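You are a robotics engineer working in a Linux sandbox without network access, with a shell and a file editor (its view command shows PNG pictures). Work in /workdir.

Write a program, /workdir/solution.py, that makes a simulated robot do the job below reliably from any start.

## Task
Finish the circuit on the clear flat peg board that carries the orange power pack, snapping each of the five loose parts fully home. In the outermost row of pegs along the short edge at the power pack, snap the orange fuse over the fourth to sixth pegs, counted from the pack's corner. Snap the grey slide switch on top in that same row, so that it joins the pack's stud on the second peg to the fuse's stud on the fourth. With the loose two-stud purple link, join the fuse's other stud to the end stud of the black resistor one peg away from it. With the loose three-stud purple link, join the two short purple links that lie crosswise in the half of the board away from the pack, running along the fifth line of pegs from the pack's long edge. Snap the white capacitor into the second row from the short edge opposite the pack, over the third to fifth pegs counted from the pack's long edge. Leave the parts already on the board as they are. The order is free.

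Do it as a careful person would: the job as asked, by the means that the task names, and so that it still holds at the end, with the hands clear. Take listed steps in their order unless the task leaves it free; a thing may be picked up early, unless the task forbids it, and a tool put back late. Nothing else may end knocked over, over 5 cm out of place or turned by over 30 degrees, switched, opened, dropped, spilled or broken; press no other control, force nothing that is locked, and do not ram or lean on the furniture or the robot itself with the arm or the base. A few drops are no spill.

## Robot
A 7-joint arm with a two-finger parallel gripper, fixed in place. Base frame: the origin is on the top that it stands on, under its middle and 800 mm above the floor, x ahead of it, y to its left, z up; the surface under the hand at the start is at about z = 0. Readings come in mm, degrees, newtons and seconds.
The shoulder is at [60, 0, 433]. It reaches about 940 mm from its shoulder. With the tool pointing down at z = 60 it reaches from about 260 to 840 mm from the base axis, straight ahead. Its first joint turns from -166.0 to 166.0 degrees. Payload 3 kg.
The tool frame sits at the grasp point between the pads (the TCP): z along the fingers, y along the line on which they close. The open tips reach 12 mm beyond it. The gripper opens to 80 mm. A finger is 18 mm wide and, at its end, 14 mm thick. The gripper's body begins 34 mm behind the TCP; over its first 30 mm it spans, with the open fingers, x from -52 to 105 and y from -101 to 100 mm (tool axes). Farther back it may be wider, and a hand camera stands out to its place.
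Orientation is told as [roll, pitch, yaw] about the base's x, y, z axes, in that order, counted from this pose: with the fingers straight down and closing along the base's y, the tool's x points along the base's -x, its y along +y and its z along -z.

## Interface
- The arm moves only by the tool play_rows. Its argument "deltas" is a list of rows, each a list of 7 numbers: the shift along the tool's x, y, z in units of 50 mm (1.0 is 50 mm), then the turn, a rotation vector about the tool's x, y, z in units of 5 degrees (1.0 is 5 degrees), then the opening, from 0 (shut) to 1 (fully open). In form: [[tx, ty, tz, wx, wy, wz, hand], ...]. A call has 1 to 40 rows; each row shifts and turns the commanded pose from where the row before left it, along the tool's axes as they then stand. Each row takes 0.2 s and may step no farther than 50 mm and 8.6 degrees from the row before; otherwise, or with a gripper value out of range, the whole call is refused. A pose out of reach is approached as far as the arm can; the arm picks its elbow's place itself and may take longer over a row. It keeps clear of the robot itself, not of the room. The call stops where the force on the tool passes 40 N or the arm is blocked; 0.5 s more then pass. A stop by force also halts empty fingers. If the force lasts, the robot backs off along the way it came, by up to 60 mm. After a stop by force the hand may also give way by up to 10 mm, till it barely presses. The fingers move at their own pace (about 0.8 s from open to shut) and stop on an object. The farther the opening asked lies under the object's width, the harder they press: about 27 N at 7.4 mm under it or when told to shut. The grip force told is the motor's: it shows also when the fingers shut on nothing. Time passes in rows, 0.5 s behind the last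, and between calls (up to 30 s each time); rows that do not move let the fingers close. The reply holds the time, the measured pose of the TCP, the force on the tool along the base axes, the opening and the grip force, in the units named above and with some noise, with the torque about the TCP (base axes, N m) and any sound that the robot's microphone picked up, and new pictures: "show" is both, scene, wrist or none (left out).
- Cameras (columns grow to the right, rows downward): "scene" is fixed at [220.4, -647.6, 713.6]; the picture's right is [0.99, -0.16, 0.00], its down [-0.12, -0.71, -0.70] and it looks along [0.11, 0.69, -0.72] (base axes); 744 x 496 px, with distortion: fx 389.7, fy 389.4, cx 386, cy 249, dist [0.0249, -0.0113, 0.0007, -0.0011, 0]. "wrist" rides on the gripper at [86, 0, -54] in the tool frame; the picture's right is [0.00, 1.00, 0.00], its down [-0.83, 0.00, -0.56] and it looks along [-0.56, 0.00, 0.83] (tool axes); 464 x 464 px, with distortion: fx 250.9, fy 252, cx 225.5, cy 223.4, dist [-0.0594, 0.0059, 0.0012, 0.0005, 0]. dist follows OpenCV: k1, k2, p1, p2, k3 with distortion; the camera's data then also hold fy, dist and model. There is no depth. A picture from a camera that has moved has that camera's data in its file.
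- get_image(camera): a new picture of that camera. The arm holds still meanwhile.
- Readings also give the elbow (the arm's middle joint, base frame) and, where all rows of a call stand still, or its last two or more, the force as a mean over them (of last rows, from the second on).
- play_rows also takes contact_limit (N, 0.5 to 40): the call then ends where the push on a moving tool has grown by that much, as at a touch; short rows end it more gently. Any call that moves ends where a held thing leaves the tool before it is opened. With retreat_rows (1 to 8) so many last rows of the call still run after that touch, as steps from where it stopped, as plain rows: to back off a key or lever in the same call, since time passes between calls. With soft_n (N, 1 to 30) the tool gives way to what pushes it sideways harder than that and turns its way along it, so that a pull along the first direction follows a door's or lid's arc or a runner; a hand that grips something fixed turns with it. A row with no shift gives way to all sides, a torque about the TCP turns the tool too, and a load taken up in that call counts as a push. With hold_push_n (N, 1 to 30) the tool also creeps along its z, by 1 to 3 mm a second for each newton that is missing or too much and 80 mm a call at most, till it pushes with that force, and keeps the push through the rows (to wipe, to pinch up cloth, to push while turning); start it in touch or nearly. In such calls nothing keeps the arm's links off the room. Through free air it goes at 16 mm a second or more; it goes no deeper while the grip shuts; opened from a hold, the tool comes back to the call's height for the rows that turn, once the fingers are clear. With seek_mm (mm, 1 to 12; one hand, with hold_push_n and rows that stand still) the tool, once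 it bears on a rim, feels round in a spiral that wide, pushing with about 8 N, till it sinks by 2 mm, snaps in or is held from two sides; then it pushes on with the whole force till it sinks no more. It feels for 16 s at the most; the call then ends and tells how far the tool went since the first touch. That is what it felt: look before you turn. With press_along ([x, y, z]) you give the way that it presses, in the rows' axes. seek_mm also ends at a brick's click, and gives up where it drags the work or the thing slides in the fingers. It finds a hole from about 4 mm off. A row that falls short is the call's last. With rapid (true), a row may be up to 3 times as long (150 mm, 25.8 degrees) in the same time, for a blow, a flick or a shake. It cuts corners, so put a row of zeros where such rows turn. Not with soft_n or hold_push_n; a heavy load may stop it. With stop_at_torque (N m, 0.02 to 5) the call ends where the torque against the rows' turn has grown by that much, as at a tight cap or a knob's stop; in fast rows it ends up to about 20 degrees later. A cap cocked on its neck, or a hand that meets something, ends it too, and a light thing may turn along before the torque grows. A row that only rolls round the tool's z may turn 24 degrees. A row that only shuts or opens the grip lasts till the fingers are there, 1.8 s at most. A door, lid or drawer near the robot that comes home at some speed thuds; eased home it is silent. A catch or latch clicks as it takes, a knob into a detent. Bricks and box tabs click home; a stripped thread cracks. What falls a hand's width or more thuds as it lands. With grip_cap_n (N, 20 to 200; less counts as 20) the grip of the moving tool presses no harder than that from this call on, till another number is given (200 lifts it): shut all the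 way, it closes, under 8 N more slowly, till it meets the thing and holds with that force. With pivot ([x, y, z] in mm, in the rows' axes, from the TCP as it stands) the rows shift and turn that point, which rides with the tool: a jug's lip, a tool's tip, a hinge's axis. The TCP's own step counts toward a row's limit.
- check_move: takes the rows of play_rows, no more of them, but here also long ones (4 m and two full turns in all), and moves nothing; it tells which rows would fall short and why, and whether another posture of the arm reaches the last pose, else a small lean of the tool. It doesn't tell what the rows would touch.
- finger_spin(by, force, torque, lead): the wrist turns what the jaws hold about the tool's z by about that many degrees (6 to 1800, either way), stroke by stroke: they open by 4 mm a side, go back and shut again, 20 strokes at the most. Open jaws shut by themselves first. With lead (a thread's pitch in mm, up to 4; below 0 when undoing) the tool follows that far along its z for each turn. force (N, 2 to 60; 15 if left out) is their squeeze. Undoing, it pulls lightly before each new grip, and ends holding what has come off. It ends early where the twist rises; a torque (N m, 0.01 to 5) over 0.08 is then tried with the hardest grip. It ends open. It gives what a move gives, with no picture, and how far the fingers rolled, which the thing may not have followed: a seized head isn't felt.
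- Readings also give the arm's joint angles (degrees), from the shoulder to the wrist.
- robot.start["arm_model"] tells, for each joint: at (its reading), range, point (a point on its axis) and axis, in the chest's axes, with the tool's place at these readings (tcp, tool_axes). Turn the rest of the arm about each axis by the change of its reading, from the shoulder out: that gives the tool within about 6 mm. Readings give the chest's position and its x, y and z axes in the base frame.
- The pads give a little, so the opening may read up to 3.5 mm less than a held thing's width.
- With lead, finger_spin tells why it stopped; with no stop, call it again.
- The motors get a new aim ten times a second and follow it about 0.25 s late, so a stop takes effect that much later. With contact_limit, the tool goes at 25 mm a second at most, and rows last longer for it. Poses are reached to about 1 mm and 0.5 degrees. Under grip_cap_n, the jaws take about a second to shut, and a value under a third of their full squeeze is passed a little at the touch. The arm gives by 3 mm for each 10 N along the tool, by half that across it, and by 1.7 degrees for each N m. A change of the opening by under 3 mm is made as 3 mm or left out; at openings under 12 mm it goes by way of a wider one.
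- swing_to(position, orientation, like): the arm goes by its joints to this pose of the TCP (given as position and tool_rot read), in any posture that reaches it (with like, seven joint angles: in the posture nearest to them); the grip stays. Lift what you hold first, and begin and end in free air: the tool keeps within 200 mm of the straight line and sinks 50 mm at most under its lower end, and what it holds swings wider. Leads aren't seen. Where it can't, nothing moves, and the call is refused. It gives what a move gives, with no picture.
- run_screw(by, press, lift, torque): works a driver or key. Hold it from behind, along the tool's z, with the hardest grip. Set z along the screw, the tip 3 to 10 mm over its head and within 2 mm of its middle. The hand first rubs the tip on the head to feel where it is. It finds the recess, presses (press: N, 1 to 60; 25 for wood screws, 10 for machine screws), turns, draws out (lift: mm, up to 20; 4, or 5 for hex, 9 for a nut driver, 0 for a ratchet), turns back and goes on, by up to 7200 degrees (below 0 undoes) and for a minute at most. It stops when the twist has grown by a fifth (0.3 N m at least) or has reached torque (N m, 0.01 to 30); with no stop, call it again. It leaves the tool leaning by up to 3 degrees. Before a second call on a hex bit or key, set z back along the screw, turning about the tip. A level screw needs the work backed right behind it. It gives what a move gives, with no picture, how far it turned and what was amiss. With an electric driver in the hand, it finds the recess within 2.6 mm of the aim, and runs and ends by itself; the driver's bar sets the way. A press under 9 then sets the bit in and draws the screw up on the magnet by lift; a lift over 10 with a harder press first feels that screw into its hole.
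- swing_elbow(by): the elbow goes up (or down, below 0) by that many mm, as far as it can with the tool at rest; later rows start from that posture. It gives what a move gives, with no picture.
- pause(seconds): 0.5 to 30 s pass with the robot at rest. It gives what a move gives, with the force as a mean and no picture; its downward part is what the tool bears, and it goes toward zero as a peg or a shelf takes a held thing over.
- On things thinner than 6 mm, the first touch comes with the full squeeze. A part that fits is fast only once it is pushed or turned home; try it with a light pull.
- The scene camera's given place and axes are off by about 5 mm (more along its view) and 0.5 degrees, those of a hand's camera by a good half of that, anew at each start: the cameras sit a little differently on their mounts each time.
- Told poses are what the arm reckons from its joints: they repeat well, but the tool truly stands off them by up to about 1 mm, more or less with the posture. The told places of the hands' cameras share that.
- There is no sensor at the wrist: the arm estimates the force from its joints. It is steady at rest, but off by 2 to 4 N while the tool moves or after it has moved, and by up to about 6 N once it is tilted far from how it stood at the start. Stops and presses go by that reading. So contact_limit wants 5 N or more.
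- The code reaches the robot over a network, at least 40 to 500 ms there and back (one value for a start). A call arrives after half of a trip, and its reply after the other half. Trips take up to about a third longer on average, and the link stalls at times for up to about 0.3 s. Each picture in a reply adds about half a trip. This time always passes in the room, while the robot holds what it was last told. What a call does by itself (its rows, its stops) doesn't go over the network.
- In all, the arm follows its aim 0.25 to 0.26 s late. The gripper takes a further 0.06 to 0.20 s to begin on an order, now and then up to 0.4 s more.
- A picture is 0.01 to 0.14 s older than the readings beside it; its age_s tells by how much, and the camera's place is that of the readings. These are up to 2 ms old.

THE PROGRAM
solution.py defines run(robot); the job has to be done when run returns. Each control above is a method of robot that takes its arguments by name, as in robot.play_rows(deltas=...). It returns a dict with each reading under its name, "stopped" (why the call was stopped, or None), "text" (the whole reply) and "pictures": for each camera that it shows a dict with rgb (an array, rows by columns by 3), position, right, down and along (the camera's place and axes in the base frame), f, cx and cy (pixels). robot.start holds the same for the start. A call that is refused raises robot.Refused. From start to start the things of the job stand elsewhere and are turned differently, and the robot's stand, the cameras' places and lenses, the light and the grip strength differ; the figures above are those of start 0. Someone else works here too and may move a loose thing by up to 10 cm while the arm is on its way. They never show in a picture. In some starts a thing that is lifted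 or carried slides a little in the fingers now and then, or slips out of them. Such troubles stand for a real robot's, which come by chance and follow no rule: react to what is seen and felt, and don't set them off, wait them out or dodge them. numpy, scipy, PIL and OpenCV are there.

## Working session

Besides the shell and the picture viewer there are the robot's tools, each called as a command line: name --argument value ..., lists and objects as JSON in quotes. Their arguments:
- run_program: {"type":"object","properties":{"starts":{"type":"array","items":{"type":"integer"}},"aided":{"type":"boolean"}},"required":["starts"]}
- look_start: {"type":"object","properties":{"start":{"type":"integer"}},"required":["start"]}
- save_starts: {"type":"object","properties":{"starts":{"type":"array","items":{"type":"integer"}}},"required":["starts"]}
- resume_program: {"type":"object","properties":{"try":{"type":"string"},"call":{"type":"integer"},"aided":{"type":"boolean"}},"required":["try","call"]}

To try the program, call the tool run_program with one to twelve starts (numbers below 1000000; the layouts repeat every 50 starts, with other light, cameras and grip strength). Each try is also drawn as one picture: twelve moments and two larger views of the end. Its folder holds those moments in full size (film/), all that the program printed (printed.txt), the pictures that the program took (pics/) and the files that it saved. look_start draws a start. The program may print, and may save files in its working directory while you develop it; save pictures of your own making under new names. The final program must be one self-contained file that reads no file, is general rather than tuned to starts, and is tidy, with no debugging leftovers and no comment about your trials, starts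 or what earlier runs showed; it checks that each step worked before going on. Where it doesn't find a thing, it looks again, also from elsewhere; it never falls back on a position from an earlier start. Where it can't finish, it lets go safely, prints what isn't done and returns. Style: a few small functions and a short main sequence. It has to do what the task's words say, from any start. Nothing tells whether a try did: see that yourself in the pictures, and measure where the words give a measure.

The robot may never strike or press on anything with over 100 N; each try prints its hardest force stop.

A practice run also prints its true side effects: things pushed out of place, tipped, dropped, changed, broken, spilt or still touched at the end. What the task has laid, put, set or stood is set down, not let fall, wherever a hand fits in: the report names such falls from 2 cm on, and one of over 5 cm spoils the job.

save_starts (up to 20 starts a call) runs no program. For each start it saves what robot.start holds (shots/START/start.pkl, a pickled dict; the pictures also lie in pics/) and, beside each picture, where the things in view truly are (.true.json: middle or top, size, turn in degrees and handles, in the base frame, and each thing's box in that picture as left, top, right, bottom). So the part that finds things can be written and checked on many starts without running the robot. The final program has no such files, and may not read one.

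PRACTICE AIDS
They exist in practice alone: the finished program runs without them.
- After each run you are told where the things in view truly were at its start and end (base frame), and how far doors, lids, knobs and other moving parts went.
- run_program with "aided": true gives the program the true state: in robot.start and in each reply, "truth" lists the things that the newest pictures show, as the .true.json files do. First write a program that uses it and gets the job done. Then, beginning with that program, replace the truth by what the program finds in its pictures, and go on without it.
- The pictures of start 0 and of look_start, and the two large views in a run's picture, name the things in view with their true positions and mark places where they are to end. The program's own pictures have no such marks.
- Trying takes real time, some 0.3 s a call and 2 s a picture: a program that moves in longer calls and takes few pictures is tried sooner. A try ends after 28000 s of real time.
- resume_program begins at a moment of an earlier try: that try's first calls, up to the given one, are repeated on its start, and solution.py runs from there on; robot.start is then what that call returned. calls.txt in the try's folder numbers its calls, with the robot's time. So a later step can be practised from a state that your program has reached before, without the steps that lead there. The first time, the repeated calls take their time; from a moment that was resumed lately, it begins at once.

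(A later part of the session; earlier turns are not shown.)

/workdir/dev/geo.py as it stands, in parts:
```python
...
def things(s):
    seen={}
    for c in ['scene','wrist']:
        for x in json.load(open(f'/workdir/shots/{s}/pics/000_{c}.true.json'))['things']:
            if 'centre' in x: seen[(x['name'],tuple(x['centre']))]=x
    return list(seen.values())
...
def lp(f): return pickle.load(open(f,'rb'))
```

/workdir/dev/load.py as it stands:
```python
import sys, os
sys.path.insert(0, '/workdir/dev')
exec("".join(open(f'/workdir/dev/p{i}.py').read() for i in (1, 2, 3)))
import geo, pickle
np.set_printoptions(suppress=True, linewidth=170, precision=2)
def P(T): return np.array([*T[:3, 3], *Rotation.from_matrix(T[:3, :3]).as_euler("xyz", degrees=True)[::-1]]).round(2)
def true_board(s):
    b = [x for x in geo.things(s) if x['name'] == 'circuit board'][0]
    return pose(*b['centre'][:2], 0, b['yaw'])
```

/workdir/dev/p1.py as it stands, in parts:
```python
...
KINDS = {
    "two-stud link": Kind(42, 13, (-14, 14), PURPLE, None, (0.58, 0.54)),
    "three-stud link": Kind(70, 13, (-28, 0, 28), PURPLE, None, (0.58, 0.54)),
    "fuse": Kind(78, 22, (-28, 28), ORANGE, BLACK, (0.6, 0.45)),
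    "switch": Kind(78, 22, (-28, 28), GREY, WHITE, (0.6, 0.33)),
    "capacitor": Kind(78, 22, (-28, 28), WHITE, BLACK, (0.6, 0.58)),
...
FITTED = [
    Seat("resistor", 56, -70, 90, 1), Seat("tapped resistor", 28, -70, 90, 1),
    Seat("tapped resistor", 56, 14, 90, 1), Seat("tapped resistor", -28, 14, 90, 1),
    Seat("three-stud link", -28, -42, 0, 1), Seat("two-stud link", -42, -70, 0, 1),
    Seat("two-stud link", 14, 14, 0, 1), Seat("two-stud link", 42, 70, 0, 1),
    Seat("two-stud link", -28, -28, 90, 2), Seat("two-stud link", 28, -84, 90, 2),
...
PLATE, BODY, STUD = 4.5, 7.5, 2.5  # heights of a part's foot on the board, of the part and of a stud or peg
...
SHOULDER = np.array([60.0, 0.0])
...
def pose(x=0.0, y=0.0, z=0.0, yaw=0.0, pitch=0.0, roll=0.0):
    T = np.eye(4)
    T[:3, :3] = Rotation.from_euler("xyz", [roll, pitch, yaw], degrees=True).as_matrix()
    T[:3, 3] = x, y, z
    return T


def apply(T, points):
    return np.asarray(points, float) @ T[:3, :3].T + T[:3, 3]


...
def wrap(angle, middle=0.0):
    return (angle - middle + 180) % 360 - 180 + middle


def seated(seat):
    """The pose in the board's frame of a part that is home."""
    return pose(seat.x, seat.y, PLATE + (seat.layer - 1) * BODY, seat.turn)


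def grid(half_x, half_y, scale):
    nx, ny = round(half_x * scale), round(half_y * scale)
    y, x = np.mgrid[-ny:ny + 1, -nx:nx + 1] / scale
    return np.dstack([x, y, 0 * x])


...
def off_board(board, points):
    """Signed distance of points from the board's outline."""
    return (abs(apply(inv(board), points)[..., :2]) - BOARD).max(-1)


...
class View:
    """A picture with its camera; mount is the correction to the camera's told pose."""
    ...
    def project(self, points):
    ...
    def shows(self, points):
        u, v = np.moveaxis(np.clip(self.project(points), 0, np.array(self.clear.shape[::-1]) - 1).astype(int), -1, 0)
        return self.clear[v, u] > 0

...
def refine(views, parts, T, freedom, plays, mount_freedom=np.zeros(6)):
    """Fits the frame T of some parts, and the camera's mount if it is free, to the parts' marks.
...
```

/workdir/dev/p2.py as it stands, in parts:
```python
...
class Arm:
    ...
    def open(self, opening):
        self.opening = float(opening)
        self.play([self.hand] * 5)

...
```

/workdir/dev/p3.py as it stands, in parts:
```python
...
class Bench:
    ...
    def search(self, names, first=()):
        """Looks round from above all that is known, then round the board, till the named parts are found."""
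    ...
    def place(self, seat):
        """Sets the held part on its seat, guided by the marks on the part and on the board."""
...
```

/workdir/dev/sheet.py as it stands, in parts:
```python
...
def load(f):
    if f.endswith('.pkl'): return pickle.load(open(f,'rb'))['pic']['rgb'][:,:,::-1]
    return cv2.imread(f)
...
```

```bash
cd /workdir && cat > tmp/strip.py <<'EOF'
exec(open('/workdir/dev/load.py').read())
import glob
def pics(run): return sorted(int(f.split('/v')[-1][:-4]) for f in glob.glob(f'runs/{run}/v*.pkl'))
def strip(run,n,c,count=4,h=42,size=250):
    ims=[]; c=np.array(c,float); said=False
    for k in [k for k in pics(run) if k>=n][:count]:
        d=geo.lp(f"runs/{run}/v{k:03d}.pkl"); v=View(d['pic']); u,w=np.clip(v.project(c).astype(int),h,464-h)
        ims.append(cv2.resize(v.rgb[w-h:w+h,u-h:u+h,::-1],(size,size),interpolation=cv2.INTER_CUBIC))
        o=[(t['name'],t['centre'],t.get('yaw'),t.get('tilt'),t.get('foot_top_z')) for t in d['truth'] if 'centre' in t and norm(np.array(t['centre'][:2])-c[:2])<6]
        if o and not said: print(run,k,o); said=True
    while len(ims)<count: ims.append(0*ims[0])
    return np.hstack(ims)
def save(rows): cv2.imwrite('tmp/a.png',np.vstack(rows).clip(0,255).astype(np.uint8))
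EOF
python3 - <<'EOF'
exec(open('/workdir/tmp/strip.py').read())
save([strip('032_start9',321,[478,-271,11]),strip('032_start9',410,[506,-235,19]),strip('032_start13',214,[338,679,6],h=90),strip('032_start13',422,[334,517,5],h=80)])
EOF
```

```text
032_start9 322 [('short link', [478.0, -271.0, 11.0], -141.0, 90, [5.0, 18.0])]
032_start9 411 [('upper medium link', [506.0, -235.0, 19.0], 156.0, 90, [12.0, 25.0])]
032_start13 214 [('capacitor module', [338.0, 679.0, 6.0], 22.0, 180, [0.0, 11.0])]
032_start13 425 [('upper medium link', [334.0, 517.0, 5.0], -155.0, 180, [0.0, 10.0])]
```

View /workdir/tmp/a.png

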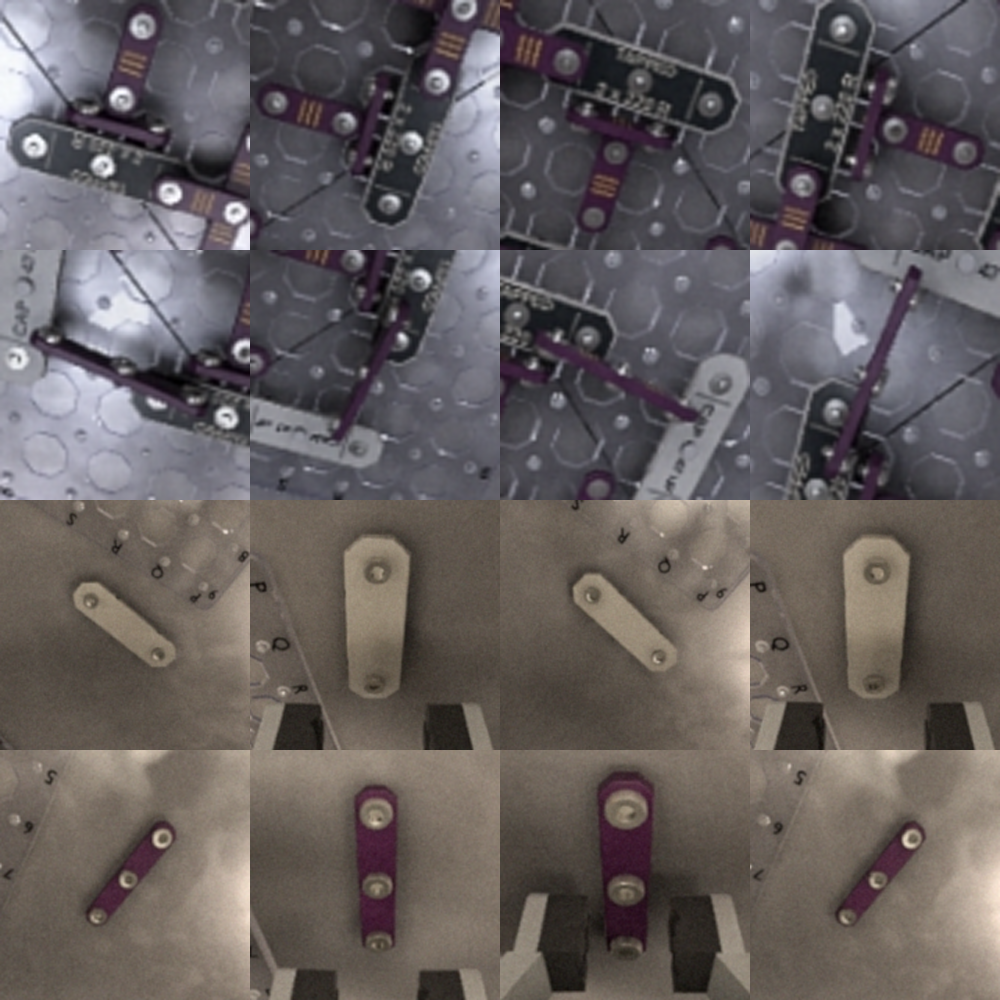

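```bash
cd /workdir && cat > tmp/sets.py <<'EOF'
exec(open('/workdir/dev/load.py').read())
import re,glob,os
TN={'two-stud link':'short link','three-stud link':'upper medium link','fuse':'fuse module','switch':'slide switch module','capacitor':'capacitor module'}
def mount_of(run):
    for l in open(f'runs/{run}/log.txt'):
        m=re.search(r"refine board .*'\] \[(.*)\]",l)
        if m: return pose(*map(float,m[1].split()))
def load_view(run,k,mount=None):
    d=geo.lp(f"runs/{run}/v{k:03d}.pkl"); return View(d['pic'],mount_of(run) if mount is None else mount),d['truth']
def board_of(truths):
    b=[t for tr in truths for t in tr if t['name']=='circuit board'][0]; return pose(*b['centre'][:2],0,b['yaw'])
EOF
cat > tmp/t14.py <<'EOF'
exec(open('/workdir/tmp/sets.py').read())
import time
def stray_link(views, place, known):
    points = apply(pose(*place[:2, 3]), [grid(170, 170, 0.6) + (0, 0, z) for z in range(2, 34, 2)])
    votes = 0
    for view in views:
        for name, T in known:
            corners=view.project(apply(T, [[x*(KINDS[name].length/2+1), y*8, z] for x in (-1,1) for y in (-1,1) for z in (4,BODY)]))
            cv2.fillConvexPoly(view.clear, cv2.convexHull(corners.round().astype(np.int32)), 0)
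        r, g, b = np.moveaxis(np.log(cv2.GaussianBlur(view.rgb, (0, 0), 0.8) + 20), -1, 0)
        hue = np.minimum(r - g - np.median(r - g), 1.5*(b - g - np.median(b - g)))
        u, v = np.moveaxis(view.project(points).round().clip(0, 463).astype(int), -1, 0)
        votes = votes + np.where(hue[v, u] > TH, 1, -1) * view.shows(points)
    from scipy import ndimage
    labels, n = ndimage.label(votes >= 2)
    if not n: return []
    sizes=np.bincount(labels.ravel())[1:]
    out=[]
    for i in np.argsort(-sizes)[:3]:
        cloud = points[labels == i+1]
        if len(cloud)<4: continue
        axis = np.linalg.svd(cloud - cloud.mean(0), full_matrices=False)[2][0]
        out.append((len(cloud), cloud.mean(0), np.degrees(np.arctan2(axis[1],axis[0])), np.degrees(np.arcsin(axis[2])), np.ptp(cloud@axis)))
    return out
sets=[]
for run,n in (('032_start9',321),('032_start9',410),('032_start13',298),('032_start13',402),('031_start13',1512)):
    ks=[int(m) for m in re.findall(r'#(\d+) \S*search_board\S* PIC',open(f'runs/{run}/log.txt').read()) if int(m)>=n][:4]
    sets.append((run,ks,mount_of(run)))
for d in pickle.load(open('tmp/drops.pkl','rb')):
    if 'link' in d['name']: sets.append((d['dir'].split('/')[-1],d['files'][:4],d['mount']))
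for TH in (0.15,0.25):
  print('TH',TH)
  for run,ks,mount in sets:
    vt=[load_view(run,k,mount) for k in ks]; views=[v for v,_ in vt]; B=board_of([t for _,t in vt])
    B,_=refine(views,[(s.name,seated(s)) for s in FITTED],B,(3,3,0,1,0,0),(4,2))
    known=[(s.name,B@seated(s)) for s in FITTED if 'link' in s.name]
    tr={tuple(t['centre']):t for _,T in vt for t in T if 'link' in t['name'] and all(norm(np.array(t['centre'][:2])-k[:2,3])>3 for _,k in known)}
    t0=time.time(); res=stray_link(views,B,known); line=f"{run} {time.time()-t0:.1f}s"
    for n,c,yaw,pitch,ln in res:
        t=min(tr.values(),key=lambda t:norm(t['centre']-c))
        e=c-t['centre']
        line+=f" | n{n} len{ln:.0f} p{pitch:.0f}"+(f" {t['name'][:5]} t{t['tilt']} e{e.round().astype(int)} dy{wrap(2*(yaw-t['yaw']-90))/2:.0f}" if norm(e)<25 else ' far')
    print(line)
EOF
python3 tmp/t14.py
```

```text
TH 0.15
032_start9 0.4s | n351 len39 p-3 short t90 e[-1  0  4] dy-88
032_start9 0.3s | n556 len69 p0 upper t90 e[-1 -2  2] dy-35 | n404 len40 p-3 short t90 e[0 0 3] dy-63
032_start13 0.3s | n310 len32 p4 short t84 e[1 0 4] dy-70 | n12 len13 p69 short t84 e[-11  13  -4] dy-52
032_start13 0.3s | n880 len34 p74 upper t164 e[-6 13  0] dy-2 | n687 len32 p-81 upper t164 e[  5 -10   2] dy0 | n299 len33 p-0 short t84 e[ 2 -1  5] dy-69
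031_start13 0.3s | n844 len34 p74 upper t158 e[-7 14  0] dy-0 | n679 len32 p82 upper t158 e[  5 -10   2] dy-6 | n215 len29 p-7 short t90 e[-1  2  3] dy89
030_start13 0.3s | n75 len18 p-63 short t25 e[-8  3 -1] dy70 | n57 len16 p-41 short t25 e[ 6 -1  4] dy79 | n35 len11 p74 short t25 e[18 -4  6] dy64
030_start13 0.4s | n139 len23 p43 upper t7 e[-3  6  2] dy83 | n114 len22 p45 upper t7 e[ 4 -5  0] dy88 | n105 len17 p-19 upper t7 e[ 11 -18   0] dy84
030_start16 0.3s | n1205 len67 p1 upper t36 e[1 0 3] dy-0
030_start16 0.3s | n1162 len65 p-1 far | n641 len38 p7 short t31 e[0 2 1] dy-4 | n107 len26 p57 mediu t72 e[ -8   0 -21] dy12
030_start60 0.3s | n87 len18 p47 short t10 e[3 6 1] dy84 | n82 len17 p62 short t10 e[ 0 -7  2] dy89 | n5 len6 p-86 short t10 e[ 3  1 23] dy14
030_start63 0.3s | n333 len33 p71 short t174 e[1 0 2] dy-31
030_start66 0.3s | n463 len44 p21 short t86 e[0 0 4] dy70 | n194 len35 p46 far | n53 len19 p33 far
030_start66 0.3s | n574 len33 p61 upper t17 e[0 0 3] dy3 | n319 len27 p-83 upper t17 e[  6 -21   3] dy19 | n290 len41 p30 far
030_start9 0.3s | n119 len22 p82 short t39 e[ 6 -5 -4] dy85 | n107 len31 p67 short t39 e[-2  5  1] dy53 | n46 len14 p46 short t39 e[-7 12  9] dy77
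TH 0.25
032_start9 0.4s | n17 len18 p79 short t90 e[ 7  5 -1] dy-61 | n10 len10 p80 short t90 e[-2 -3 -4] dy-28 | n4 len4 p-75 short t90 e[ 1  0 -2] dy51
032_start9 0.3s | n9 len9 p67 short t90 e[ 6  4 -6] dy-77 | n6 len4 p78 short t90 e[7 6 3] dy70 | n5 len6 p73 short t90 e[ 3  1 -6] dy-13
032_start13 0.4s
032_start13 0.3s | n477 len32 p72 upper t164 e[-7 13  0] dy-10 | n297 len31 p80 upper t164 e[  5 -11   3] dy-29
031_start13 0.3s | n215 len27 p69 upper t158 e[-8 14 -2] dy23 | n23 len12 p62 upper t158 e[  8 -16  14] dy-73 | n5 len6 p73 upper t158 e[  3 -11   3] dy-30
030_start13 0.3s
030_start13 0.3s | n35 len11 p3 upper t7 e[-4  6  3] dy89 | n10 len7 p71 upper t7 e[ 6 -4  2] dy39 | n9 len8 p69 upper t7 e[  7 -20   1] dy53
030_start16 0.3s | n113 len22 p87 upper t36 e[ 0 -7  1] dy-51 | n113 len22 p-81 upper t36 e[ 3 21  2] dy59 | n111 len22 p82 upper t36 e[ -1 -21   2] dy-84
030_start16 0.3s | n231 len26 p18 far | n197 len22 p6 far | n153 len26 p88 short t31 e[5 3 2] dy-15
030_start60 0.3s
030_start63 0.4s
030_start66 0.3s | n157 len29 p26 short t86 e[-1  0  5] dy69 | n37 len14 p29 far | n18 len11 p63 short t86 e[16 -1  3] dy69
030_start66 0.4s | n144 len20 p86 upper t17 e[ 3 -7  2] dy-40 | n139 len18 p87 upper t17 e[-1  6  2] dy-48 | n136 len20 p85 upper t17 e[  7 -20   2] dy47
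030_start9 0.3s | n21 len10 p80 short t39 e[0 5 4] dy82 | n18 len12 p63 short t39 e[ 4 -6 -3] dy90 | n9 len10 p-84 short t39 e[ 8 -3 -2] dy-54
```

```bash
cd /workdir && cat dev/geo.py | head -40; python3 - <<'EOF'
exec(open('/workdir/dev/load.py').read())
for s in range(20):
    th=geo.things(s); B=true_board(s)
    big=[t for t in th if 'centre' in t and t['centre'][2]<30 and 'link' in t['name'] and t['centre'][2]>7 and off_board(B,np.array(t['centre'],float))>0]
    loose=[t for t in th if 'centre' in t and t['centre'][2]<7 and ('link' in t['name'] or 'module' in t['name'])]
    if big: print(s,len(big),round(min(off_board(B,np.array(t['centre'],float)) for t in big)),[round(min(norm(np.array(t['centre'])-l['centre']) for t in big)) for l in loose], [round(norm(np.array(t['centre'][:2])-SHOULDER)) for t in big][:3])
EOF
```

```text
import numpy as np,cv2,pickle,json
def project(pic,P):
    P=np.asarray(P,float); d=P-pic['position']
    z=d@pic['along']; zz=np.where(z>1,z,np.nan)
    x=d@pic['right']/zz; y=d@pic['down']/zz
    k1,k2,p1,p2,k3=pic['dist']; r2=x*x+y*y
    g=1+k1*r2+k2*r2**2+k3*r2**3
    u=x*g+2*p1*x*y+p2*(r2+2*x*x); v=y*g+p1*(r2+2*y*y)+2*p2*x*y
    out=np.stack([u*pic['f']+pic['cx'],v*pic['fy']+pic['cy']],-1)
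    out[~(r2<3)]=-1e4
    return out
def ray(pic,uv):
    K=np.array([[pic['f'],0,pic['cx']],[0,pic['fy'],pic['cy']],[0,0,1]])
    n=cv2.undistortPoints(np.array(uv,float).reshape(-1,1,2),K,np.array(pic['dist'])).reshape(-1,2)
    return n[:,:1]*pic['right']+n[:,1:]*pic['down']+pic['along']
def hit(pic,uv,z):
    r=ray(pic,uv); return pic['position']+r*((z-pic['position'][2])/r[:,2:])
def things(s):
    seen={}
    for c in ['scene','wrist']:
        for x in json.load(open(f'/workdir/shots/{s}/pics/000_{c}.true.json'))['things']:
            if 'centre' in x: seen[(x['name'],tuple(x['centre']))]=x
    return list(seen.values())
def start(s): return pickle.load(open(f'/workdir/shots/{s}/start.pkl','rb'))
def tframe(s):
    ref={'slide switch module':(400,170),'fuse module':(480,170),'upper medium link':(270,-50),'capacitor module':(560,170),'red led module':(815,-68)}
    for x in things(s):
        if x['name'] in ref and (x['name']!='red led module' or x['centre'][2]==150):
            a=np.radians(x['yaw']+90); R=np.array([[np.cos(a),-np.sin(a)],[np.sin(a),np.cos(a)]])
            return R,np.array(x['centre'][:2])-R@np.array(ref[x['name']])
def rect(pic,c,yaw,z,w,h,ppm,interp=cv2.INTER_CUBIC):
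    xs,ys=np.meshgrid((np.arange(int(w*ppm))+.5)/ppm-w/2,h/2-(np.arange(int(h*ppm))+.5)/ppm)
    a=np.radians(yaw); W=np.dstack([c[0]+xs*np.cos(a)-ys*np.sin(a),c[1]+xs*np.sin(a)+ys*np.cos(a),0*xs+z])
    uv=project(pic,W).astype(np.float32)
    return cv2.remap(pic['rgb'][:,:,::-1],uv[...,0],uv[...,1],interp)
def lp(f): return pickle.load(open(f,'rb'))
6 2 455 [479, 477] [298, 214]
18 2 582 [479, 477] [319, 237]
```

```bash
cd /workdir; ls; ls dev; wc -l dev/p?.py; cat dev/build.sh; cat dev/p1.py
```

```text
dev
pics
runs
shots
solution.py
start0
tmp
L.py
base.py
build.sh
dbg.py
geo.py
lg.sh
load.py
old
old2
old3
p1.py
p2.py
p3.py
sheet.py
vis.py
x1.py
x2.py
  417 dev/p1.py
  165 dev/p2.py
  424 dev/p3.py
 1006 total
#!/bin/bash
cd /workdir; cat dev/p1.py dev/p2.py dev/p3.py "$@" > solution.py; python3 -c "import ast;ast.parse(open('solution.py').read())"; wc -l solution.py
"""Snaps five loose parts into the clear peg board that carries the power pack.

Lengths are in mm, angles in degrees, and a pose is a 4 x 4 matrix. The board's frame lies on the
table under its middle, with y along the long edge and the pack in the corner of negative x and y.
A part's frame lies under its middle, with x along it. The hand's frame lies at the grasp point,
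with z up the fingers and the camera on the side of negative x.
"""
import re
from collections import namedtuple
from functools import lru_cache
from itertools import islice

import cv2
import numpy as np
from numpy.linalg import inv, norm
from scipy.optimize import least_squares
from scipy.spatial import cKDTree
from scipy.spatial.transform import Rotation

Kind = namedtuple("Kind", "length width studs colour ink least", defaults=[None])
Seat = namedtuple("Seat", "name x y turn layer grip after", defaults=[0, None])
Grip = namedtuple("Grip", "at side skew lean", defaults=[0, 0])

PURPLE, ORANGE, BLACK, GREY = (105, 40, 100), (235, 120, 50), (45, 50, 50), (115, 128, 125)
WHITE, SILVER, YELLOW = (215, 215, 210), (170, 170, 170), (225, 170, 90)
KINDS = {
    "two-stud link": Kind(42, 13, (-14, 14), PURPLE, None, (0.58, 0.54)),
    "three-stud link": Kind(70, 13, (-28, 0, 28), PURPLE, None, (0.58, 0.54)),
    "fuse": Kind(78, 22, (-28, 28), ORANGE, BLACK, (0.6, 0.45)),
    "switch": Kind(78, 22, (-28, 28), GREY, WHITE, (0.6, 0.33)),
    "capacitor": Kind(78, 22, (-28, 28), WHITE, BLACK, (0.6, 0.58)),
    "resistor": Kind(78, 22, (-28, 28), BLACK, WHITE),
    "tapped resistor": Kind(78, 22, (-28, 0, 28), BLACK, WHITE),
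}
FITTED = [
    Seat("resistor", 56, -70, 90, 1), Seat("tapped resistor", 28, -70, 90, 1),
    Seat("tapped resistor", 56, 14, 90, 1), Seat("tapped resistor", -28, 14, 90, 1),
    Seat("three-stud link", -28, -42, 0, 1), Seat("two-stud link", -42, -70, 0, 1),
    Seat("two-stud link", 14, 14, 0, 1), Seat("two-stud link", 42, 70, 0, 1),
    Seat("two-stud link", -28, -28, 90, 2), Seat("two-stud link", 28, -84, 90, 2),
    Seat("two-stud link", 56, -28, 90, 2),
]
WANTED = [
    Seat("fuse", 28, -126, 0, 1, grip=-24),
    Seat("switch", -28, -126, 0, 2, after="fuse"),
    Seat("capacitor", 0, 98, 0, 1),
    Seat("two-stud link", 56, -112, 90, 2, grip=-4, after="fuse"),
    Seat("three-stud link", 28, 42, 90, 2),
]
BOARD = np.array([97.5, 139.5])  # half its size
PLATE, BODY, STUD = 4.5, 7.5, 2.5  # heights of a part's foot on the board, of the part and of a stud or peg
BLOCKS = [(0, 0, 100, 142, 2.5), (-70, -112, 26, 27, 32), (-88, -98, 32, 45, 72)]  # board, pack, lead: middle, half size, height
FINE = 4  # samples per mm in close matching
BLUR = 0.7  # the camera's blur in pixels

SHOULDER = np.array([60.0, 0.0])
WRIST = (0, 0, 207)
REACH = (305, 748)  # distances of the wrist from the shoulder at which the hand works well
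TWIST = (-108, 200)  # the wrist's range about the line from the shoulder
TIP = 11.8  # from the grasp point to the fingertips
GAP = 2.8  # the fingertips stay this far above a held part's foot, clear of the pegs
SAFE = 95  # height at which the empty hand clears all on the board
CARRY = 30  # height of a carried part's foot, clear of the parts on the board
PALM = ([(x, y, 34) for x in (-35, 0, 35) for y in range(-105, 106, 15)]
        + [(x, y, 34) for x in (-110, -70, 52) for y in (-25, 0, 25)])
HANDLES = np.array(sorted(([x, y, PLATE] for x in range(-91, 92, 7) for y in range(-112, 113, 28)), key=norm))
TRIES = 8
SHIFTS = sorted(np.mgrid[-280:281:10, -280:281:10].reshape(2, -1).T, key=norm)


class Setback(Exception):
    """A step didn't work out."""


# Geometry

def pose(x=0.0, y=0.0, z=0.0, yaw=0.0, pitch=0.0, roll=0.0):
    T = np.eye(4)
    T[:3, :3] = Rotation.from_euler("xyz", [roll, pitch, yaw], degrees=True).as_matrix()
    T[:3, 3] = x, y, z
    return T


def apply(T, points):
    return np.asarray(points, float) @ T[:3, :3].T + T[:3, 3]


def heading(T):
    return np.degrees(np.arctan2(T[1, 0], T[0, 0]))


def wrap(angle, middle=0.0):
    return (angle - middle + 180) % 360 - 180 + middle


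def seated(seat):
    """The pose in the board's frame of a part that is home."""
    return pose(seat.x, seat.y, PLATE + (seat.layer - 1) * BODY, seat.turn)


def grid(half_x, half_y, scale):
    nx, ny = round(half_x * scale), round(half_y * scale)
    y, x = np.mgrid[-ny:ny + 1, -nx:nx + 1] / scale
    return np.dstack([x, y, 0 * x])


def outline(name, T, points):
    """Signed distance of points from the eight-sided outline of a part that lies at T."""
    kind = KINDS[name]
    x, y, _ = np.moveaxis(abs(apply(inv(T), points)), -1, 0)
    dx, dy = x - kind.length / 2, y - kind.width / 2
    return np.maximum(np.maximum(dx, dy), (dx + dy + 0.275 * kind.width) / np.sqrt(2))


def spine(name, T):
    """Points along the middle line of a part that lies at T."""
    return apply(T, [[x, 0, 0] for x in np.linspace(-0.5, 0.5, 5) * KINDS[name].length])


def apart(name, T, other):
    """How far a part that lies at T is beside another pose at the most, whichever way round it lies."""
    line = spine(name, other)
    return min(norm((spine(name, T) - way)[:, :2], axis=1).max() for way in (line, line[::-1]))


def relief(name, T, points):
    """How high a part that lies at T stands at points or close beside them."""
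    x, y, _ = apply(inv(T), points).T
    on_stud = np.any([np.hypot(x - at, y) < 5 for at in KINDS[name].studs], 0)
    return (outline(name, T, points) < 2.5) * (T[2, 3] + BODY + STUD * on_stud)


def fingers(hand, opening):
    """Points all over the fingers' ends."""
    across = opening / 2 + np.linspace(0, 14, 4)
    return apply(hand, [[x, y, z] for x in np.linspace(-9, 9, 5) for y in (*across, *-across) for z in (-TIP, -2, 8)])


def gripping(grip):
    """The hand's pose in the frame of a part that it grips; a leaning hand has its lowest corner at the place."""
    tips = pose(grip.at, yaw=grip.side + grip.skew) @ pose(-grip.lean / 5.5, 0, GAP + grip.lean / 10, pitch=grip.lean)
    return tips @ pose(z=TIP)


def grips(name):
    """Ways to grip a part. One that is gripped askew turns square as the fingers shut."""
    steps = int(KINDS[name].length / 6) - 2
    places = [(3 * step, 0) for step in range(-steps, steps + 1)] + [(0, skew) for skew in (-40, -20, 20, 40)]
    return [Grip(at, side, skew, lean) for at, skew in places for side in (0, 180) for lean in (0, 12, 24, 32, 40)]


def opening_for(name, grip):
    return KINDS[name].width + 8 + 0.8 * abs(grip.skew)


def is_bare(points, margin):
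    """Which points of the board stay clear of all parts, also when the circuit is finished."""
    return np.all([outline(seat.name, seated(seat), points) > margin for seat in FITTED + WANTED], 0)


def off_board(board, points):
    """Signed distance of points from the board's outline."""
    return (abs(apply(inv(board), points)[..., :2]) - BOARD).max(-1)


# Seeing

class View:
    """A picture with its camera; mount is the correction to the camera's told pose."""

    def __init__(self, picture, mount=np.eye(4), on_hand=True):
        self.rgb = np.asarray(picture["rgb"], np.float32)
        self.told = np.eye(4)
        self.told[:3] = np.column_stack([picture[k] for k in ("right", "down", "along", "position")])
        self.camera = self.told @ mount
        self.focal = np.array([picture["f"], picture.get("fy", picture["f"])])
        self.centre = np.array([picture["cx"], picture["cy"]])
        self.dist = picture.get("dist", np.zeros(5))
        self.clear = np.zeros(self.rgb.shape[:2], np.uint8)
        self.clear[3:-3, 3:-3] = 1
        if on_hand:
            self.clear[round(self.centre[1] + 0.24 * self.focal[1]):] = 0

    def project(self, points):
        local = apply(inv(self.camera), points)
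        x, y = np.moveaxis(np.clip(local[..., :2] / np.maximum(local[..., 2:], 1e-3), -3, 3), -1, 0)
        r2 = np.minimum(x * x + y * y, 4.0)
        k1, k2, p1, p2, k3 = self.dist
        gain = 1 + r2 * (k1 + r2 * (k2 + r2 * k3))
        u = x * gain + 2 * p1 * x * y + p2 * (r2 + 2 * x * x)
        v = y * gain + 2 * p2 * x * y + p1 * (r2 + 2 * y * y)
        return np.stack([u, v], -1) * self.focal + self.centre

    def shows(self, points):
        u, v = np.moveaxis(np.clip(self.project(points), 0, np.array(self.clear.shape[::-1]) - 1).astype(int), -1, 0)
        return self.clear[v, u] > 0

    def mask(self, name, T, clear):
        """Marks the pixels of a part between the fingers as fit or unfit for use."""
        x, y = KINDS[name].length / 2 + 4, KINDS[name].width / 2 + 6
        corners = self.project(apply(T, [[x, y, BODY], [x, -y, BODY], [-x, -y, BODY], [-x, y, BODY]]))
        cv2.fillConvexPoly(self.clear, corners.astype(np.int32), int(clear))

    def sample(self, points):
        pixels = self.project(points).astype(np.float32)
        return cv2.remap(self.rgb, pixels, None, cv2.INTER_CUBIC, borderMode=cv2.BORDER_REPLICATE)


def paint(image, points, name, T, scale):
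    """Draws the top face of a part that lies at T into an image whose pixels lie at points."""
    kind = KINDS[name]
    x, y, _ = np.moveaxis(apply(inv(T), points), -1, 0)

    def fill(distance, colour):
        cover = np.clip(0.5 - distance * scale, 0, 1)[..., None]
        image[:] = image * (1 - cover) + cover * colour

    def bar(at, half_x, half_y):
        return np.maximum(abs(x - at) - half_x, abs(y) - half_y)

    edge = outline(name, T, points)
    if kind.ink:
        fill(edge, WHITE)
        fill(edge + 1.0, kind.colour)
        for at in (-21.25, 21.25):
            fill(bar(at, 0.4, 7.7), kind.ink)
    else:
        fill(edge, kind.colour)
        for at in np.add.outer(kind.studs[1:], (-17, -14, -11)).ravel():
            fill(bar(at, 0.7, 4.6), YELLOW)
    if name == "switch":
        fill(bar(0, 9, 4.5), BLACK)
    for at in kind.studs:
        fill(np.hypot(x - at, y) - 4.5, SILVER)


def tones(image, wide):
    """Local contrast in brightness and in two hues, free of exposure, shadow and colour cast."""
    r, g, b = np.moveaxis(np.log(np.maximum(image, 0) + 20), -1, 0)
    tone = np.dstack([(r + g + b) / 3, 3 * ((r + b) / 2 - g), 1.5 * (r - b)]).astype(np.float32)
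    return cv2.GaussianBlur(tone, (0, 0), 0.6) - cv2.GaussianBlur(tone, (0, 0), wide)


@lru_cache(None)
def pattern(name, yaw, ground):
    """The tones of the board or of a part as seen from afar, and where they count."""
    step, half = (4, 152) if name == "board" else (2, 60)
    points = apply(pose(yaw=-yaw), grid(half, half, 1))
    x, y, _ = np.moveaxis(points, -1, 0)
    image = np.full(points.shape, ground, np.float32)
    if name == "board":
        image[(abs(x + 70) < 23) & (abs(y + 112) < 24) | (abs(x + 81) < 12) & (abs(y + 86) < 26)] = ORANGE
        for seat in FITTED:
            paint(image, points, seat.name, seated(seat), 1)
        inside = (abs(x) < 100) & (abs(y + 20) < 125)
    else:
        paint(image, points, name, pose(), 1)
        if name == "capacitor":
            image[(abs(x) < 20) & (abs(y) < 2)] = 150
        inside = outline(name, pose(), points) < 10
    mask = inside[::step, ::step].astype(np.float32)
    image = tones(cv2.GaussianBlur(image, (0, 0), 1.3)[::step, ::step], 4.5) * mask[..., None]
    return image / norm(image), mask


def spot(view, name, height):
    """Rough poses at which the board or a part may lie in a view, best first, each with its score."""
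    step, yaws = (4, range(0, 360, 5)) if name == "board" else (2, range(0, 180, 10))
    middle = SHOULDER if name == "board" else view.camera[:2, 3]
    points = apply(pose(*middle, height), grid(250 * step, 250 * step, 1 / step))
    detail = np.sqrt(abs(np.linalg.det(np.stack(np.gradient(view.project(points), axis=(0, 1)), -1))))
    valid = view.shows(points) & (detail > 0.4) & (detail < 20)
    if not valid.any():
        return []
    left, top, w, h = cv2.boundingRect(valid.astype(np.uint8))
    valid, points = valid[top:top + h, left:left + w], points[top:top + h, left:left + w]
    image = tones(view.sample(points), 4.5) * valid[..., None]
    energy = (image ** 2).sum(-1) + 0.04 ** 2
    best, turn = np.zeros(valid.shape), np.zeros(valid.shape)
    for yaw in yaws:
        for ground in (135, 330) if name == "capacitor" else (150,):
            model, mask = pattern(name, yaw, ground)
            score = sum(cv2.filter2D(image[..., c], -1, model[..., c], borderType=0) for c in range(3))
            score /= np.sqrt(cv2.filter2D(energy, -1, mask))
            turn[score > best] = yaw
            best = np.maximum(best, score)
    tops = (best == cv2.dilate(best, np.ones((21, 21)))) & (best > 0.25) & valid
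    hits = [(score, pose(x, y, 0, yaw)) for score, (x, y, _), yaw in zip(best[tops], points[tops], turn[tops])]
    return sorted(hits, key=lambda hit: -hit[0])


def edges(image):
    """Edge strength and direction, the same whichever side is the brighter."""
    gy, gx = np.gradient(cv2.GaussianBlur(np.sqrt(np.maximum(image, 0)), (0, 0), 1.0), axis=(0, 1))
    field = np.dstack([(gx * gx - gy * gy).sum(-1), (2 * gx * gy).sum(-1)])
    return (field / (norm(field, axis=-1, keepdims=True) + 1e-9) ** 0.65).astype(np.float32)


@lru_cache(None)
def face(name, margin, scale):
    points = grid(KINDS[name].length / 2 + margin, KINDS[name].width / 2 + margin, scale)
    image = np.full(points.shape, 140 if scale == FINE else 100, np.float32)
    paint(image, points, name, pose(), scale)
    return image


def expected_edges(view, name, T, at, margin, scale):
    """The edges of a part's face, blurred as the view blurs them at a place along it."""
    pixels = view.project(apply(T, [[at, 0, BODY], [at + 1, 0, BODY], [at, 1, BODY]]))
    blur = np.minimum(BLUR * scale / (norm(pixels[1:] - pixels[0], axis=1) + 1e-6), 10)
    return edges(cv2.GaussianBlur(face(name, margin, scale), (0, 0), blur[0], sigmaY=blur[1]))


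def seen_edges(view, name, T, margin, scale):
    points = grid(KINDS[name].length / 2 + margin, KINDS[name].width / 2 + margin, scale)
    return edges(view.sample(apply(T @ pose(z=BODY), points)))


def match(seen, model):
    """The best score of the model in what is seen, and its offset from the middle in samples."""
    scores = cv2.matchTemplate(seen, model, cv2.TM_CCORR_NORMED)
    j, i = np.unravel_index(scores.argmax(), scores.shape)
    if not (0 < i < scores.shape[1] - 1 and 0 < j < scores.shape[0] - 1):
        return 0.0, np.zeros(2)
    top = [(a - c) / (2 * (a - 2 * b + c) - 1e-9) for a, b, c in (scores[j, i - 1:i + 2], scores[j - 1:j + 2, i])]
    return scores[j, i], np.array([i, j]) + top - (np.array(scores.shape[::-1]) - 1) / 2


def shape_fit(view, name, T):
    """Turns and shifts a rough pose till the part's edges match best; gives the score and the pose."""
    model = expected_edges(view, name, T, 0, 7, 2)
    fits = []
    for yaw in range(-45, 46, 3):
        score, shift = match(seen_edges(view, name, T @ pose(yaw=yaw), 17, 2), model)
        fits.append((score, T @ pose(yaw=yaw) @ pose(*shift / 2)))
    return max(fits, key=lambda fit: fit[0])


def likeness(views, name, T):
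    """How well a part's edges match, on average, in the views that show it."""
    shown = [view for view in views if view.shows(spine(name, T)).all()]
    scores = [match(seen_edges(view, name, T, 6, 2), expected_edges(view, name, T, 0, 3, 2))[0] for view in shown]
    return sum(scores) / max(len(scores), 2)


def recognise(view, name, wanted):
    """The whole parts of a kind in a view, at poses that are wanted, as (score, pose), best first."""
    kind, found = KINDS[name], []
    ends = [[side * (kind.length / 2 + 10), 0, BODY] for side in (-1, 1)]
    for tone, rough in [hit for hit in spot(view, name, 5) if hit[0] > kind.least[0] and wanted(hit[1])][:4]:
        shape, T = shape_fit(view, name, rough)
        if shape > kind.least[1] and view.shows(apply(T, ends)).all():
            found.append((tone + shape, T))
    return sorted(found, key=lambda hit: -hit[0])


def marks(name):
    """The studs and printed lines of a part: place along it, half length and half width."""
    kind = KINDS[name]
    lines = [(at, 2, 12.5) for at in (-21.25, 21.25)] if kind.ink else [(at - 14, 5.5, 7.5) for at in kind.studs[1:]]
    return lines + [(at, 5.5, 5.5) for at in kind.studs]


def sight(view, parts, T, play):
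    """Seeks each open mark of parts, given in the frame T, within play; gives rows of place, pixel and score."""
    found = []
    for name, place in parts:
        seen = seen_edges(view, name, T @ place, 3 + play, FINE)
        for at, half_x, half_y in marks(name):
            point = apply(place, [at, 0, BODY])
            covered = any(above[2, 3] > place[2, 3] and outline(other, above, point) < 5 for other, above in parts)
            if covered or not view.shows(apply(T @ place, [[at - half_x, 0, BODY], [at + half_x, 0, BODY]])).all():
                continue
            model = expected_edges(view, name, T @ place, at, 3, FINE)
            left, right = (round(model.shape[1] // 2 + (at + side * half_x) * FINE) for side in (-1, 1))
            top, bottom = (round(model.shape[0] // 2 + side * half_y * FINE) for side in (-1, 1))
            more = 2 * play * FINE + 1
            score, shift = match(seen[top:bottom + more, left:right + more], model[top:bottom + 1, left:right + 1])
            found.append([*point, *view.project(apply(T @ place, [at, 0, BODY] + np.append(shift / FINE, 0))), score])
    return np.reshape(found, (-1, 6))


def refine(views, parts, T, freedom, plays, mount_freedom=np.zeros(6)):
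    """Fits the frame T of some parts, and the camera's mount if it is free, to the parts' marks.

    The freedoms tell how far each pose may be off. Gives the frame and, for each view, which marks agree.
    """
    scale = np.concatenate([freedom, mount_freedom])
    cameras = [view.camera for view in views]

    def misses(change):
        for view, camera, found in zip(views, cameras, sightings):
            view.camera = camera @ pose(*(change * scale)[6:])
            yield view.project(apply(T @ pose(*(change * scale)[:6]), found[:, :3])) - found[:, 3:5]

    def residuals(change, tolerance):
        weights = np.maximum(np.concatenate(sightings)[:, 5:] - 0.3, 0.01) / 0.2
        miss = np.concatenate(list(misses(change)))
        return np.append(weights * miss / (1 + (norm(miss, axis=1, keepdims=True) / tolerance) ** 2) ** 0.45, change)

    change = np.zeros(12)
    for play in plays:
        sightings = [sight(view, parts, T @ pose(*(change * scale)[:6]), play) for view in views]
        for tolerance in (10.0, 3.0, 1.0):
            change = least_squares(residuals, change, args=[tolerance]).x
        agree = [(norm(miss, axis=1) < 1.6) & (found[:, 5] > 0.4) for miss, found in zip(misses(change), sightings)]
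    return T @ pose(*(change * scale)[:6]), agree


def dark_places(views, board):
    """Places round the board where the views show something dark in place of the bare table."""
    points = apply(pose(*board[:2, 3]), grid(600, 600, 0.1))
    shown = np.array([view.shows(points) for view in views])
    greys = np.array([cv2.medianBlur(view.sample(points).mean(-1).clip(0, 255).astype(np.uint8), 5) for view in views])
    votes = (np.where(greys > 0.55 * np.median(greys[shown]), 1, -1) * shown).sum(0)
    return points[(votes < 0) & (off_board(board, points) > 10)]
```

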